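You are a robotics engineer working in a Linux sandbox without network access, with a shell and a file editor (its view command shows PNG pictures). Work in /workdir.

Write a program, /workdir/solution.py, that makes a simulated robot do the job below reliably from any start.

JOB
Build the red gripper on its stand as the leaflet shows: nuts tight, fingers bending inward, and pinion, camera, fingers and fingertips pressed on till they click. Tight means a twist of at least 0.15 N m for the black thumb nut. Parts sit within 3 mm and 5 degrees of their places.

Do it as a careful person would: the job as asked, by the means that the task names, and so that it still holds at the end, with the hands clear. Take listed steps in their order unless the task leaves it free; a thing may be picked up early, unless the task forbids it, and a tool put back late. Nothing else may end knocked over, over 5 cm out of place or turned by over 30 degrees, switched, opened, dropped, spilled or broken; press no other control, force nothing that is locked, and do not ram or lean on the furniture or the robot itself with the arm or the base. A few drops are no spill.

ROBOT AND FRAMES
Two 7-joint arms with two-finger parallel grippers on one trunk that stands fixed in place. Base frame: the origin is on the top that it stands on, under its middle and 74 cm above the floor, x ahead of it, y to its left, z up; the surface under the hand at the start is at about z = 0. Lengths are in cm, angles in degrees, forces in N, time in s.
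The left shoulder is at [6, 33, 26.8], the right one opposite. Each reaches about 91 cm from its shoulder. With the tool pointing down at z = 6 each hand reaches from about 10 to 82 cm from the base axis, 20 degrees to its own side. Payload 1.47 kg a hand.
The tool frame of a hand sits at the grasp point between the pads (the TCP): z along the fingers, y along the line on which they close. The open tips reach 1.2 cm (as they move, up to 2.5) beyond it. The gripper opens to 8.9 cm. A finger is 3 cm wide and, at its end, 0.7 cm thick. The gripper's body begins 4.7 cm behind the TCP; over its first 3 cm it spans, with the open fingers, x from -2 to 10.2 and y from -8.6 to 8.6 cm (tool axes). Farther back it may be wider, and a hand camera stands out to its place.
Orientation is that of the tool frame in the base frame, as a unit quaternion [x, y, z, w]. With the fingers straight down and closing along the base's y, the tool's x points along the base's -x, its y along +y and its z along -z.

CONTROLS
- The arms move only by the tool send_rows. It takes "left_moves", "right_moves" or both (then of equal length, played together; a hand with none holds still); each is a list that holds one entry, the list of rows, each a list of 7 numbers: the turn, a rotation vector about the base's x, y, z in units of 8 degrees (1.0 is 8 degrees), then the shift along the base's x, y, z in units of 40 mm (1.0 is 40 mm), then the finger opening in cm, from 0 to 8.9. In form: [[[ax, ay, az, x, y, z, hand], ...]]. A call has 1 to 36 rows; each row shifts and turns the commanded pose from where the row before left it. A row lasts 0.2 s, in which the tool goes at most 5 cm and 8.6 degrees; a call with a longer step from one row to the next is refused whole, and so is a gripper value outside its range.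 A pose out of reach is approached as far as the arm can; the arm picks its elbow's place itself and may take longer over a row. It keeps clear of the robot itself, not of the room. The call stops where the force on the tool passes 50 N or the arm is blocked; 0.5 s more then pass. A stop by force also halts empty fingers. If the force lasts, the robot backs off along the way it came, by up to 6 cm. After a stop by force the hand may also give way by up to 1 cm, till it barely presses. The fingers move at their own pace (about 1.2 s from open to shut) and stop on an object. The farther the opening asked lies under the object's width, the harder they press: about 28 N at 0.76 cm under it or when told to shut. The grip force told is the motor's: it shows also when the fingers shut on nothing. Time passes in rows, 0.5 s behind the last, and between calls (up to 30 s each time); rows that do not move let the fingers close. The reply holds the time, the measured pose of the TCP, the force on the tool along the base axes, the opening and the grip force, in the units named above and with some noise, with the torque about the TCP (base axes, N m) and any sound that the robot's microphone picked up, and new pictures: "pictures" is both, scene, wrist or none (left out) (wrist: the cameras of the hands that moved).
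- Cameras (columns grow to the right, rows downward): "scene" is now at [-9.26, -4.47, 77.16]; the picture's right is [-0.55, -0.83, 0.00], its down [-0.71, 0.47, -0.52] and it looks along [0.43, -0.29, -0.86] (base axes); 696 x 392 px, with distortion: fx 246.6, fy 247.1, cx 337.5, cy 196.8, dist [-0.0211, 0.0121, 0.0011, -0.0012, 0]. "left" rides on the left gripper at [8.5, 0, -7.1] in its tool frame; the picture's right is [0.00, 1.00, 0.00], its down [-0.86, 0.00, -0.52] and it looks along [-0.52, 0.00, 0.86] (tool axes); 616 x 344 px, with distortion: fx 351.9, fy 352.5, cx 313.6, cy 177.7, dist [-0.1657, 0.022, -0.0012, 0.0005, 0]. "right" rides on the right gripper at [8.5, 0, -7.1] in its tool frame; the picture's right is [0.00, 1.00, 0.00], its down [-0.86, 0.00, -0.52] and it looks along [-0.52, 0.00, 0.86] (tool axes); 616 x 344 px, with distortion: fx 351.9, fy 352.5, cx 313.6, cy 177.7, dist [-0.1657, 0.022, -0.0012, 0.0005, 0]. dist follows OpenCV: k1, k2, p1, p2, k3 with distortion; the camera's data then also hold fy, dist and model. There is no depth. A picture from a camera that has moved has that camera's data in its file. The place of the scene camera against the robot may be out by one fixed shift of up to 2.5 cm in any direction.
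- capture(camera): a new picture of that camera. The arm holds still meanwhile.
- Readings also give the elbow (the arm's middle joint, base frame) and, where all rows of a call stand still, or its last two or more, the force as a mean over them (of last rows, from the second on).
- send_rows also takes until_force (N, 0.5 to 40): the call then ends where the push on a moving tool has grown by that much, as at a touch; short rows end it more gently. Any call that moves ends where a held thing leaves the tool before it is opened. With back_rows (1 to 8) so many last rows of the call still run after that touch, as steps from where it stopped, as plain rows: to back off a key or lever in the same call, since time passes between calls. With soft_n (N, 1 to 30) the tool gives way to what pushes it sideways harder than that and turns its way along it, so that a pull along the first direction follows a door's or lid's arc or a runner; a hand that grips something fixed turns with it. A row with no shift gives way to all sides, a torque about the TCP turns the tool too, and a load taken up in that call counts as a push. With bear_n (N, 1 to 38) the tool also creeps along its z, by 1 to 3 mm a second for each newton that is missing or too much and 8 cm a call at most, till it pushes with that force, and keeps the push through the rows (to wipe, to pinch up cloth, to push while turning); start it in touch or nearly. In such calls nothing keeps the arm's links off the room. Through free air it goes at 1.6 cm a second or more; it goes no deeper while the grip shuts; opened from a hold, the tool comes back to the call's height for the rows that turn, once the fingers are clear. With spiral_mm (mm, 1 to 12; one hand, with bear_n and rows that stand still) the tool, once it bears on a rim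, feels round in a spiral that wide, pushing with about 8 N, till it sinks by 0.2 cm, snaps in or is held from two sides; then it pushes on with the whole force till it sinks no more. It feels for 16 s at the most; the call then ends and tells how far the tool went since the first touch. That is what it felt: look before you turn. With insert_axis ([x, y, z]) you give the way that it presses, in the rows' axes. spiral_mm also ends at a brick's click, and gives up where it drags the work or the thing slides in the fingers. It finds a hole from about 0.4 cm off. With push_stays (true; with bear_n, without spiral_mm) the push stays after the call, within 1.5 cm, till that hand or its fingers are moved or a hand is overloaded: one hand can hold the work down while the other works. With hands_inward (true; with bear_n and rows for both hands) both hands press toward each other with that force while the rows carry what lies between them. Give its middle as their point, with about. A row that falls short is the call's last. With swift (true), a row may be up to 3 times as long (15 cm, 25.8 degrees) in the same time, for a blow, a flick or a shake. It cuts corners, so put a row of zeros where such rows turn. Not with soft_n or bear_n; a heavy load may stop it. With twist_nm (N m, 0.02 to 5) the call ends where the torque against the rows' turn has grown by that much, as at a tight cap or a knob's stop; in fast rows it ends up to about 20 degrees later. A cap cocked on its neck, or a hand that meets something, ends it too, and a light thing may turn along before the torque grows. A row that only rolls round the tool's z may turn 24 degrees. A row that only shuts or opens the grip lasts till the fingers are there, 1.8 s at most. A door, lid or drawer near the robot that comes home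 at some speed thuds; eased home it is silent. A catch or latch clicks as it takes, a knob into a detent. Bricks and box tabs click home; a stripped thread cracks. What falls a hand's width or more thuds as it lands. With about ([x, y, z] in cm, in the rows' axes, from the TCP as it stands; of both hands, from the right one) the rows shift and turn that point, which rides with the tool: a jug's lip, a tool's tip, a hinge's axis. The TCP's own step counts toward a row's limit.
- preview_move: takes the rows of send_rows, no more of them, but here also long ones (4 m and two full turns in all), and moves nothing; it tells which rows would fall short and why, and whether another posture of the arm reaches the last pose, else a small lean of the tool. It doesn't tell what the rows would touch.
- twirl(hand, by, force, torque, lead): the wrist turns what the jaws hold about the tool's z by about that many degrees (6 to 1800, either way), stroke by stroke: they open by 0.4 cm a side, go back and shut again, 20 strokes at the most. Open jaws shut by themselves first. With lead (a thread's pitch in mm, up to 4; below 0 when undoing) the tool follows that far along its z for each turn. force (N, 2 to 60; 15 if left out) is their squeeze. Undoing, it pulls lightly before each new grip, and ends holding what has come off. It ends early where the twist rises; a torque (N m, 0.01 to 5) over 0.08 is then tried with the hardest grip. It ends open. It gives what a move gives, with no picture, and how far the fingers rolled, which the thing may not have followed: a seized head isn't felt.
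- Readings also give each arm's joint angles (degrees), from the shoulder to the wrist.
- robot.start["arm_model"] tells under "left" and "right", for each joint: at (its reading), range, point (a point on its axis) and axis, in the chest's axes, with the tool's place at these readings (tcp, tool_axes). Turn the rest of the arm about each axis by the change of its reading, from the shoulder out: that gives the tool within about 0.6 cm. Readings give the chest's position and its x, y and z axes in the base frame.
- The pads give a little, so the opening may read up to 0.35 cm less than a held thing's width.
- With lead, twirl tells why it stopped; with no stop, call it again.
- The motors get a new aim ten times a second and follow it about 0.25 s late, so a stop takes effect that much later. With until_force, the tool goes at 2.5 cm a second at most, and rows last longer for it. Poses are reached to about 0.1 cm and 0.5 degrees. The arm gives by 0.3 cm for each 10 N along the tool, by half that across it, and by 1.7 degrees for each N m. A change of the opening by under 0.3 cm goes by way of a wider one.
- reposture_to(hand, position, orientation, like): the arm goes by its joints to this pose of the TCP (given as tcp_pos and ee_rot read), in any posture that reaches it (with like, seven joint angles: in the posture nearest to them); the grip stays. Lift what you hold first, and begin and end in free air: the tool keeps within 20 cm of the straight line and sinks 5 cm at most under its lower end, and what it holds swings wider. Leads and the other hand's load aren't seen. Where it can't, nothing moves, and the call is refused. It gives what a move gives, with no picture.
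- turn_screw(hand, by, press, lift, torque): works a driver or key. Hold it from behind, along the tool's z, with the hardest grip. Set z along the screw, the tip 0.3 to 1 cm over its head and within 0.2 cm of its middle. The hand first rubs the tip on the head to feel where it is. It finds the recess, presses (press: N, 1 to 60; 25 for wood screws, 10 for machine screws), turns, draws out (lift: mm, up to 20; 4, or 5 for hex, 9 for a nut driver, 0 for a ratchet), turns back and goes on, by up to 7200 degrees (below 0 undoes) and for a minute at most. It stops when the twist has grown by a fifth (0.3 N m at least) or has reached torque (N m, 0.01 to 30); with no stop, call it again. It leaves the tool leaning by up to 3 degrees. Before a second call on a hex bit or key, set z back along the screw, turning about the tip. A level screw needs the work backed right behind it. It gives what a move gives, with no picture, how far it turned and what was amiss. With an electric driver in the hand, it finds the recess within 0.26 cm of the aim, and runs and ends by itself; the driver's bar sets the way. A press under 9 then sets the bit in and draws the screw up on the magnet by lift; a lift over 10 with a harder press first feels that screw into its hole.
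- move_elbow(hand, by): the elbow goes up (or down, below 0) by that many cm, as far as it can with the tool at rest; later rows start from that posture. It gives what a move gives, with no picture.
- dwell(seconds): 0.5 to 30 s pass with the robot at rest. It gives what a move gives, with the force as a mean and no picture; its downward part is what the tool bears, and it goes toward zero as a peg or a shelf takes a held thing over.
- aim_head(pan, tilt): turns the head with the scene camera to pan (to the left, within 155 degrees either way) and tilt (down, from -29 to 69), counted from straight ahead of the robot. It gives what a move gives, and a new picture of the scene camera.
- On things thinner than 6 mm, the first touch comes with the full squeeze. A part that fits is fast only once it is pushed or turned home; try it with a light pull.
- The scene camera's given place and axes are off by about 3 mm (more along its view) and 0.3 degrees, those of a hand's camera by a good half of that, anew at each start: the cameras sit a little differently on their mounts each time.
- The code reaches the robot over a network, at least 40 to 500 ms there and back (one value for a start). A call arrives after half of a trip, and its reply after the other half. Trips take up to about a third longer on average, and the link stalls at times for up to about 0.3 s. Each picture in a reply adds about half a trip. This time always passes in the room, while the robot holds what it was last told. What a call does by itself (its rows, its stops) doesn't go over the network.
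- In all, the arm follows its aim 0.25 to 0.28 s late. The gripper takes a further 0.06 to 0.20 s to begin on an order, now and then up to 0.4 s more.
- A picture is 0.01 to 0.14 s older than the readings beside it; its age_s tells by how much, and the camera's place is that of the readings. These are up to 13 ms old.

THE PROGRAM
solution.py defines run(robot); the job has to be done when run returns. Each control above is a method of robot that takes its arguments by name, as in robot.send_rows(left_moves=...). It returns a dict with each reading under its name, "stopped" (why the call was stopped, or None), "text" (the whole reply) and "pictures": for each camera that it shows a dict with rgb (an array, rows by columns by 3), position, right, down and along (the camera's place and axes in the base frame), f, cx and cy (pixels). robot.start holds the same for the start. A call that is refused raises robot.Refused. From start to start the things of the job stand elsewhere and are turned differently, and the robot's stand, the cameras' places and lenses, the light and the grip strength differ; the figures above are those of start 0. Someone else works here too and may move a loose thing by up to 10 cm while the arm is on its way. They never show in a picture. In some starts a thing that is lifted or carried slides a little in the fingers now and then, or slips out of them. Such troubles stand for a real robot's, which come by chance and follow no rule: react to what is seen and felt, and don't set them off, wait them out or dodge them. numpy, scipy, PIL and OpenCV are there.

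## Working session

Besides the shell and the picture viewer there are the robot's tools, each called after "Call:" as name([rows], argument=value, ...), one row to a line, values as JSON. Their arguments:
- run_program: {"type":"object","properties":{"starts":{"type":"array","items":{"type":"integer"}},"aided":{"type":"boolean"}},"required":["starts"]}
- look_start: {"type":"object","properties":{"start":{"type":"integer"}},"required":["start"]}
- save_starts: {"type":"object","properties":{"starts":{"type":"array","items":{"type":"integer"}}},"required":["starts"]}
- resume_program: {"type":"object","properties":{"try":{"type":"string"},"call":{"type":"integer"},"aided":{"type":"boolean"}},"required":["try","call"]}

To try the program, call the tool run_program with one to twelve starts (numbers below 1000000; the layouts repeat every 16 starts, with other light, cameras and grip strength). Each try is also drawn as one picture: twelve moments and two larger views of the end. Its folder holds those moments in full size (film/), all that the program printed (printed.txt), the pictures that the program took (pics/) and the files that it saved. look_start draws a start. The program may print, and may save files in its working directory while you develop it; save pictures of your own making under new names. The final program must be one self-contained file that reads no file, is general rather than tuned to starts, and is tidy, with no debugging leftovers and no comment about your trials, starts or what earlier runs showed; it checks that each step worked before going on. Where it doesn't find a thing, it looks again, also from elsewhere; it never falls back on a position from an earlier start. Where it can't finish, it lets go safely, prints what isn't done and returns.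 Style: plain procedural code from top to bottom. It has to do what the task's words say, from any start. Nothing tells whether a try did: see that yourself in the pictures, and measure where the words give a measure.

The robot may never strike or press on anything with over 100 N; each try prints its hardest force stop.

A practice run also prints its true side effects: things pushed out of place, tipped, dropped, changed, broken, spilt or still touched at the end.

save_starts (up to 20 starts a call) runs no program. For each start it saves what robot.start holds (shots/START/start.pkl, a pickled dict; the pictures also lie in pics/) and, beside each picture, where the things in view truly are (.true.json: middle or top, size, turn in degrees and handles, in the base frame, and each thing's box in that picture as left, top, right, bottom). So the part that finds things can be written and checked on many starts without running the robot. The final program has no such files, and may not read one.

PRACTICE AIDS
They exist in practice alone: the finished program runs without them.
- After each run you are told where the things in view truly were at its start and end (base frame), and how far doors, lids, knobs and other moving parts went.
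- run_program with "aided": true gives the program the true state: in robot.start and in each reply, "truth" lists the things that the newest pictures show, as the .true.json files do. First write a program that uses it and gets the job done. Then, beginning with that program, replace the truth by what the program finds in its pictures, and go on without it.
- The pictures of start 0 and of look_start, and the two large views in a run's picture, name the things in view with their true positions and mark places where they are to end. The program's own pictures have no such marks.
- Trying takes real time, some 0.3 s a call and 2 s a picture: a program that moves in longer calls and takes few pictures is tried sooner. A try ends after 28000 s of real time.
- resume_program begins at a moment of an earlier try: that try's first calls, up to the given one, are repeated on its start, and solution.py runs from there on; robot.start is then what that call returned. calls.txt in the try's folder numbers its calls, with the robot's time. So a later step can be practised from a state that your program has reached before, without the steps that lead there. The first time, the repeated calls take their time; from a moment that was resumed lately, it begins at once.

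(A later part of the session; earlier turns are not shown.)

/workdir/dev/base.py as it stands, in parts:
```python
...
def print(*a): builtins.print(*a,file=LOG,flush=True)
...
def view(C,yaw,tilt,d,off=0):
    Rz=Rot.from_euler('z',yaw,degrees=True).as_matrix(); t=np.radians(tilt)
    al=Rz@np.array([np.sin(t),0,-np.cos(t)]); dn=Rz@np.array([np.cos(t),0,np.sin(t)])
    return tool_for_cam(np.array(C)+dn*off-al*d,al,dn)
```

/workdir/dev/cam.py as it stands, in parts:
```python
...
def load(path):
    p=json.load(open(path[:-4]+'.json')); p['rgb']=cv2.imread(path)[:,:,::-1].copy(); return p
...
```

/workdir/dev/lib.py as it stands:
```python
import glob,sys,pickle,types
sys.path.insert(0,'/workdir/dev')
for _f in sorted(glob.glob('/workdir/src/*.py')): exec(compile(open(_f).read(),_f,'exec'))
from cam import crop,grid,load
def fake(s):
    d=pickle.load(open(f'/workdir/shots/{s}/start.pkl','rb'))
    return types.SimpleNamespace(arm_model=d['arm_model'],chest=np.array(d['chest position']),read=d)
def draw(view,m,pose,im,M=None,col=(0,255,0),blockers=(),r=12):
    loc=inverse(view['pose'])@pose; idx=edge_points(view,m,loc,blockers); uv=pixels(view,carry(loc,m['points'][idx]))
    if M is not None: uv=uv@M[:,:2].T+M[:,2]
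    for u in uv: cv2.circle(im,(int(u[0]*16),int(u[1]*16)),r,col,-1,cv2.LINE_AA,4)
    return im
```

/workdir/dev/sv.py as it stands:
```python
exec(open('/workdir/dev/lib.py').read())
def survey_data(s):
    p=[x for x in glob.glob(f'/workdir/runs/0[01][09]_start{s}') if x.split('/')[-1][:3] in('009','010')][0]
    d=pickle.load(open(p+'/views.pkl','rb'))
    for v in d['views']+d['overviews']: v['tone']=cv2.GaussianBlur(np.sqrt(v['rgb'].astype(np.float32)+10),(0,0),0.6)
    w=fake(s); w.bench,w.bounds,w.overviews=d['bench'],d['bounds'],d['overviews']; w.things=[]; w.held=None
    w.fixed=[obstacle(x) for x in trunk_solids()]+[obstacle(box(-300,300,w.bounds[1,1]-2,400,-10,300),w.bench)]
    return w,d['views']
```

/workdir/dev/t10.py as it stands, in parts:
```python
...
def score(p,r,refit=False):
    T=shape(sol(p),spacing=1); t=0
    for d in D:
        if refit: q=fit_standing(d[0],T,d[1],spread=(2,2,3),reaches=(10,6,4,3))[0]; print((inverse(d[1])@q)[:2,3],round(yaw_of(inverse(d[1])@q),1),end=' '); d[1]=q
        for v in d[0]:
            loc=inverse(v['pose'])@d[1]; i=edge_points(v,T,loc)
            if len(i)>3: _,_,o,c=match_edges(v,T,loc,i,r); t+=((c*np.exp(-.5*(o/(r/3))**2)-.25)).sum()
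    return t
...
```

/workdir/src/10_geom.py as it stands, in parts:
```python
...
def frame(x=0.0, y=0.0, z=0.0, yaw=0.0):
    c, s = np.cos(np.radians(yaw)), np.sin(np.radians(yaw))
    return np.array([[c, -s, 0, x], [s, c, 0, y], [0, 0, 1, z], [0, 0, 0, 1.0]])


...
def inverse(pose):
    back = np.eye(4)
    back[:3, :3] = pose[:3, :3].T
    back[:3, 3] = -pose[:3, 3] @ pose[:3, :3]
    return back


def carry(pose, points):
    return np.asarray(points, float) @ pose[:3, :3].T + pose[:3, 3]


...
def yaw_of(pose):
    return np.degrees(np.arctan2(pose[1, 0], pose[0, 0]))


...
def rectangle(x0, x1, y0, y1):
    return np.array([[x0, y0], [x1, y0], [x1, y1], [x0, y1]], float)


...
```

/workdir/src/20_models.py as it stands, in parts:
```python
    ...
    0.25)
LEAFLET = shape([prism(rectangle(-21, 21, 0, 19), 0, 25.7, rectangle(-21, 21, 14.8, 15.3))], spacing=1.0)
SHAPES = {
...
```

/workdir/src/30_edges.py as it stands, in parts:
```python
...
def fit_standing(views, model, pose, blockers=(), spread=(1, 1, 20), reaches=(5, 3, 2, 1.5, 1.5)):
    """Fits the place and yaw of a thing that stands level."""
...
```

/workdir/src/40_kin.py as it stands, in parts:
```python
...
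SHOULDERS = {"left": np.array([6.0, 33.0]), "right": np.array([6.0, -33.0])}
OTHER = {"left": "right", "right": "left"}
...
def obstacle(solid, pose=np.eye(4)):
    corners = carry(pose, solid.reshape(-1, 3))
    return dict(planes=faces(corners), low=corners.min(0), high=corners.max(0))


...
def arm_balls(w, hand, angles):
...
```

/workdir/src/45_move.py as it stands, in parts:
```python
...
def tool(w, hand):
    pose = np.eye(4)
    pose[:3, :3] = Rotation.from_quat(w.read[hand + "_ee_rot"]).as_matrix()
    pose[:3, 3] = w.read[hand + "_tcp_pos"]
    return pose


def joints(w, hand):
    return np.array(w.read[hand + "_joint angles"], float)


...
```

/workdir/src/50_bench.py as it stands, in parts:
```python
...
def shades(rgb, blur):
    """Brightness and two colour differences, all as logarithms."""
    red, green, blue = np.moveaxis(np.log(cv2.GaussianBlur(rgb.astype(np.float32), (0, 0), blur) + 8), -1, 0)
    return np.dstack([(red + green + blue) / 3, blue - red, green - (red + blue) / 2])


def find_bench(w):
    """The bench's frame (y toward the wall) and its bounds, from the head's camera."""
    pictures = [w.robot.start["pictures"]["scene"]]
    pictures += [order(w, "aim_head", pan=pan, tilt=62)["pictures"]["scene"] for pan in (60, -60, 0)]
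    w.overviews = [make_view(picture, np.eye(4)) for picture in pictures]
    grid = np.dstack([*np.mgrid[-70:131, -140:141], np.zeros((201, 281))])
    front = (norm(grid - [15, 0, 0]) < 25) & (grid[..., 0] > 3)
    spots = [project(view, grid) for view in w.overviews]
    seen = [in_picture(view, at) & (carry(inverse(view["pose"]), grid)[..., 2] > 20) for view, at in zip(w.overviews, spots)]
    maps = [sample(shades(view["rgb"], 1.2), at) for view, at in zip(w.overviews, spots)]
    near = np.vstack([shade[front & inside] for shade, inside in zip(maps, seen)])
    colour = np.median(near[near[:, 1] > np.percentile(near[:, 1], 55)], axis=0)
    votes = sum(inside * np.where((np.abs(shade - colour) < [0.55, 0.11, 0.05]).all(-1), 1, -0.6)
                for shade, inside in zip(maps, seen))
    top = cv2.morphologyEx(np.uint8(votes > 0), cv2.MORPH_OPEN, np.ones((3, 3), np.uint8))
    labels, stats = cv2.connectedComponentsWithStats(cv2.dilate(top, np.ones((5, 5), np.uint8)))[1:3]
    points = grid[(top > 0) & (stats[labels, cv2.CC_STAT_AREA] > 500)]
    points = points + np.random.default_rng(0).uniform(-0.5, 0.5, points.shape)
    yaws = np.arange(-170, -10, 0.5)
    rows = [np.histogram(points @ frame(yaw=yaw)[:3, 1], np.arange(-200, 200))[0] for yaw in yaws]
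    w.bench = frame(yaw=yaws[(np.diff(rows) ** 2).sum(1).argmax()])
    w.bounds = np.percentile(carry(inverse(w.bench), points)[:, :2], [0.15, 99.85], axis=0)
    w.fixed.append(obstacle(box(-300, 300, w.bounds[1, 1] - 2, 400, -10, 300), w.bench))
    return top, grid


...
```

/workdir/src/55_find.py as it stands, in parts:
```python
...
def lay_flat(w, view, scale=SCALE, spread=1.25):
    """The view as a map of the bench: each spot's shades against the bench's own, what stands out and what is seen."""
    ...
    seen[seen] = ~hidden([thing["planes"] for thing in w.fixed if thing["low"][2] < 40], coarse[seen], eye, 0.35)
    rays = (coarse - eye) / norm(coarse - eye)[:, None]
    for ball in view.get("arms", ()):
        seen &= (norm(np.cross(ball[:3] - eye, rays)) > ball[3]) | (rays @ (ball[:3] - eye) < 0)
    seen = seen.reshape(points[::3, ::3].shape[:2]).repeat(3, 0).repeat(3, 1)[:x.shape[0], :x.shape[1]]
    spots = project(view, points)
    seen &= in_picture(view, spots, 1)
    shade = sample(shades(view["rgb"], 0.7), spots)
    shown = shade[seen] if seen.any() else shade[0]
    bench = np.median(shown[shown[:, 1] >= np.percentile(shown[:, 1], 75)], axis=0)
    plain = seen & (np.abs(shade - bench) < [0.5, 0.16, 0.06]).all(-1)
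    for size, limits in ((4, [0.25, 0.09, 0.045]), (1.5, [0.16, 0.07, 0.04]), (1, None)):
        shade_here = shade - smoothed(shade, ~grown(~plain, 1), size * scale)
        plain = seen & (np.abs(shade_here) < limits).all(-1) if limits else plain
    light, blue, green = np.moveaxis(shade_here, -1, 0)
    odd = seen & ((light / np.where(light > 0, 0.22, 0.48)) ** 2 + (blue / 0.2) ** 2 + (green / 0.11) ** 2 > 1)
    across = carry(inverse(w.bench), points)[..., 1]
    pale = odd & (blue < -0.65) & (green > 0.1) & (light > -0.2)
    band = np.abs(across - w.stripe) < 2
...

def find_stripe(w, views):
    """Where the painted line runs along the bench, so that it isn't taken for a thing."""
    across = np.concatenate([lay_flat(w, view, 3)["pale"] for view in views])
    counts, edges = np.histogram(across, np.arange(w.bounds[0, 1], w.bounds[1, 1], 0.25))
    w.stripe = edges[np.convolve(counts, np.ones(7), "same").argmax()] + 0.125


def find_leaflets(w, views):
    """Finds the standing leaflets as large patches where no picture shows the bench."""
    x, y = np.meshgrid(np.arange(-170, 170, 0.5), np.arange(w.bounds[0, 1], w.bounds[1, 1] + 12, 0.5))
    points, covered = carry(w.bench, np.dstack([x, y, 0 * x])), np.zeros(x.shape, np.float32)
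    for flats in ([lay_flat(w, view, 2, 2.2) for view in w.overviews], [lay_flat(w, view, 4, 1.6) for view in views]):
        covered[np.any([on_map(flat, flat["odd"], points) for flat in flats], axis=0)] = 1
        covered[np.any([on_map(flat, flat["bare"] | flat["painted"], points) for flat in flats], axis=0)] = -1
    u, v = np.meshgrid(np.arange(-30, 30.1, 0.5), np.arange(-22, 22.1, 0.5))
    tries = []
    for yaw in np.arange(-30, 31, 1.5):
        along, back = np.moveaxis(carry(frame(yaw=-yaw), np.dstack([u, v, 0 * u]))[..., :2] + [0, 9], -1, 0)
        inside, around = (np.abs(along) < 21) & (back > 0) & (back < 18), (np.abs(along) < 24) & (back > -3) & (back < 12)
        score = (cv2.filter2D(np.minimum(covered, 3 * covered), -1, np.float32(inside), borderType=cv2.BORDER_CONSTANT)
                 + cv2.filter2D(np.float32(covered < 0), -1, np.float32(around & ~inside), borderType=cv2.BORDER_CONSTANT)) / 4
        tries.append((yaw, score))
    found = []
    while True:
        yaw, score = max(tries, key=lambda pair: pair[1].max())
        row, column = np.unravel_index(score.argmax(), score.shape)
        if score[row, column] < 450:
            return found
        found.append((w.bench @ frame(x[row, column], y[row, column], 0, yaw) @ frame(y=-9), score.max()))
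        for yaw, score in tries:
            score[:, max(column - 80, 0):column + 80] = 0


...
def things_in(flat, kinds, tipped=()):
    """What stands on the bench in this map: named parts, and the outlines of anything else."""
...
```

```bash
cd /workdir && python - <<'EOF'
s=open('/workdir/src/20_models.py').read()
s=s.replace("rectangle(-21, 21, 0, 19), 0, 25.7, rectangle(-21, 21, 14.8, 15.3)","rectangle(-21.3, 21.3, 0, 19), 0, 27, rectangle(-21.3, 21.3, 14.5, 14.8)")
open('/workdir/src/20_models.py','w').write(s)
s=open('/workdir/src/55_find.py').read()
s=s.replace('''    shown = shade[seen] if seen.any() else shade[0]
    bench = np.median(shown[shown[:, 1] >= np.percentile(shown[:, 1], 75)], axis=0)
''','')
s=s.replace("plain = seen & (np.abs(shade - bench) < [0.5, 0.16, 0.06]).all(-1)","plain = seen & (np.abs(shade - w.bench_shade[view.get(\"hand\")]) < [0.55, 0.09, 0.045]).all(-1)")
s=s.replace('''def find_stripe(w, views):
    """Where the painted line runs along the bench, so that it isn't taken for a thing."""
''','''def learn_bench(w, views):
    """The bench's colour in each hand's camera, and where its painted line runs, so that neither is taken for a thing."""
    for hand in OTHER:
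        pictures = [view["rgb"] for view in views if view["hand"] == hand] + [w.robot.start["pictures"][hand]["rgb"]]
        shade = np.vstack([shades(rgb, 1.5)[::4, ::4].reshape(-1, 3) for rgb in pictures])
        w.bench_shade[hand] = np.median(shade[shade[:, 1] >= np.percentile(shade[:, 1], 75)], axis=0)
''')
s=s.replace('''        found.append((w.bench @ frame(x[row, column], y[row, column], 0, yaw) @ frame(y=-9), score.max()))
''','''        pose = w.bench @ frame(x[row, column], y[row, column], 0, yaw) @ frame(y=-9.3)
        found.append((fit_standing(views, LEAFLET, pose, spread=(1, 1, 2), reaches=(9, 6, 4))[0], score.max()))
''')
s=s.replace("if score[row, column] < 450:","if score[row, column] < 400:")
open('/workdir/src/55_find.py','w').write(s)
s=open('/workdir/src/50_bench.py').read()
s=s.replace("    votes = sum(","    w.bench_shade = {None: colour}\n    votes = sum(")
open('/workdir/src/50_bench.py','w').write(s)
EOF
cat >> dev/sv.py <<'EOF'
import json,time
np.set_printoptions(precision=2,suppress=True,linewidth=200)
def prepared(s):
    w,vs=survey_data(s); w.stripe=999; w.robot=types.SimpleNamespace(start=w.read)
    for v in w.overviews: v['arms']=np.vstack([np.vstack([arm_balls(w,h,joints(w,h))[1][0],[[*carry(tool(w,h),[2,0,-7]),11],[*SHOULDERS[h],27,9]]]) for h in OTHER])
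    sh=shades(w.overviews[-1]['rgb'],1.5).reshape(-1,3); w.bench_shade={None:np.median(sh[sh[:,1]>np.percentile(sh[:,1],85)],0)}
    learn_bench(w,vs); L=find_leaflets(w,vs); w.leaflets=L
    w.fixed+=[obstacle(LEAFLET['solids'][0],p) for p,_ in L]
    return w,vs
NAMES={'servo motor':'servo','motor driver':'driver','spacer sleeve':'sleeve','guide deck':'deck','slotted cover':'cover','toothed slider':'slider','black thumb nut':'nut','brass pinion':'pinion','gripper finger':'finger','rubber fingertip':'fingertip'}
def truth(s):
    out={}
    for f in glob.glob(f'/workdir/shots/{s}/pics/*.true.json'):
        for t in json.load(open(f))['things']:
            if t['name'] in NAMES: out[tuple(t['centre'])]=(NAMES[t['name']],np.array(t['centre']),t['yaw'])
    return list(out.values())
EOF
cat > dev/t11.py <<'EOF'
exec(open('/workdir/dev/sv.py').read())
for s in map(int,sys.argv[1:]):
    w,vs=prepared(s); print(s,[((inverse(w.bench)@p)[:2,3].round(1).tolist(),round(yaw_of(inverse(w.bench)@p)),int(sc)) for p,sc in w.leaflets])
    t=time.time(); c=[]
    for v in vs:
        f=lay_flat(w,v)
        c+=[x for x in things_in(f,['stand']) if x['kind']]
    print([(x['pose'][:2,3].round(1).tolist(),round(yaw_of(x['pose'])),round(float(x['agreement']),2),round(float(x['support']),2)) for x in c],round(time.time()-t,1))
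EOF
python dev/t11.py 0 1 2 3 4 5 6 7 > /tmp/a.txt & python dev/t11.py 8 9 10 11 12 13 14 15 > /tmp/b.txt; wait; cat /tmp/a.txt /tmp/b.txt
```

```text
0 [([41.9, 50.1], 1, 930), ([-26.9, 49.4], 0, 678)]
[([29.1, -48.4], -90, 0.66, 0.51), ([29.4, -48.0], -90, 0.79, 0.74), ([29.2, -48.1], -90, 0.85, 0.74)] 11.4
1 [([-14.4, 50.1], 9, 903)]
[([29.4, 11.9], -90, 0.69, 0.74), ([29.1, 12.1], -90, 0.93, 0.8), ([29.2, 12.2], -90, 0.83, 0.77)] 8.5
2 [([-6.0, 49.9], 1, 921), ([-89.5, 52.7], -14, 561)]
[([29.4, 12.2], -90, 0.95, 0.79), ([29.3, 12.3], -90, 0.87, 0.8), ([29.6, 12.2], -90, 0.81, 0.74)] 7.6
3 [([32.6, 50.7], 2, 927), ([-47.6, 49.4], 0, 594)]
[([29.1, -27.9], -90, 0.65, 0.73)] 8.0
4 [([-19.0, 44.6], -2, 892), ([-92.6, 44.2], 0, 484)]
[([24.4, 17.0], -90, 0.86, 0.81), ([24.5, 17.1], -90, 0.75, 0.76), ([24.2, 17.3], -90, 0.77, 0.76)] 6.5
5 [([-34.2, 31.0], -2, 925), ([-116.3, 33.8], -4, 543)]
[([29.0, 16.1], -138, 0.81, 0.33)] 7.1
6 [([23.8, 48.8], 3, 897), ([-47.5, 49.3], -1, 547)]
[([29.7, -28.1], -90, 0.84, 0.79)] 10.0
7 [([-33.5, 31.1], 4, 913), ([-129.6, 36.3], -6, 578)]
[([29.4, 16.3], -132, 0.83, 0.36), ([29.2, 15.9], -132, 0.69, 0.37)] 5.1
8 [([-34.0, 31.8], 4, 914), ([-130.7, 33.1], -14, 637)]
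[([29.3, 16.3], -137, 0.71, 0.54), ([29.3, 16.2], -137, 0.72, 0.48), ([29.3, 16.4], -139, 0.69, 0.38)] 7.5
9 [([43.9, 47.8], -2, 933), ([-36.6, 49.8], -1, 716)]
[([29.2, -38.0], -90, 0.87, 0.78), ([29.3, -37.8], -90, 0.79, 0.75), ([29.4, -37.9], -90, 0.72, 0.78)] 10.3
10 [([-38.5, 32.0], -1, 933), ([-133.9, 34.1], -15, 665)]
[([29.0, 16.3], -139, 0.74, 0.45)] 8.0
11 [([-14.1, 46.8], -2, 918), ([-101.0, 44.7], 18, 537)]
[([24.1, 17.1], -90, 0.83, 0.8), ([24.2, 17.2], -90, 0.78, 0.75), ([24.0, 17.3], -90, 0.76, 0.72)] 7.4
12 [([-11.4, 50.6], -8, 919)]
[([29.2, 12.0], -90, 0.69, 0.74), ([29.2, 11.9], -90, 0.91, 0.75), ([29.2, 11.9], -90, 0.81, 0.72)] 7.6
13 [([26.0, 51.5], -7, 916), ([-47.3, 49.1], 1, 600)]
[([29.1, -28.1], -90, 0.69, 0.82)] 8.3
14 [([-3.2, 40.5], 3, 935), ([-83.0, 41.8], -8, 753)]
[([19.0, 6.7], -90, 0.98, 0.72), ([19.0, 6.8], -90, 0.87, 0.68), ([19.3, 6.7], -90, 0.93, 0.76)] 8.3
15 [([-27.3, 31.5], -4, 931), ([-133.4, 35.4], -12, 684)]
[([29.6, 15.4], -132, 0.71, 0.42)] 4.7
```

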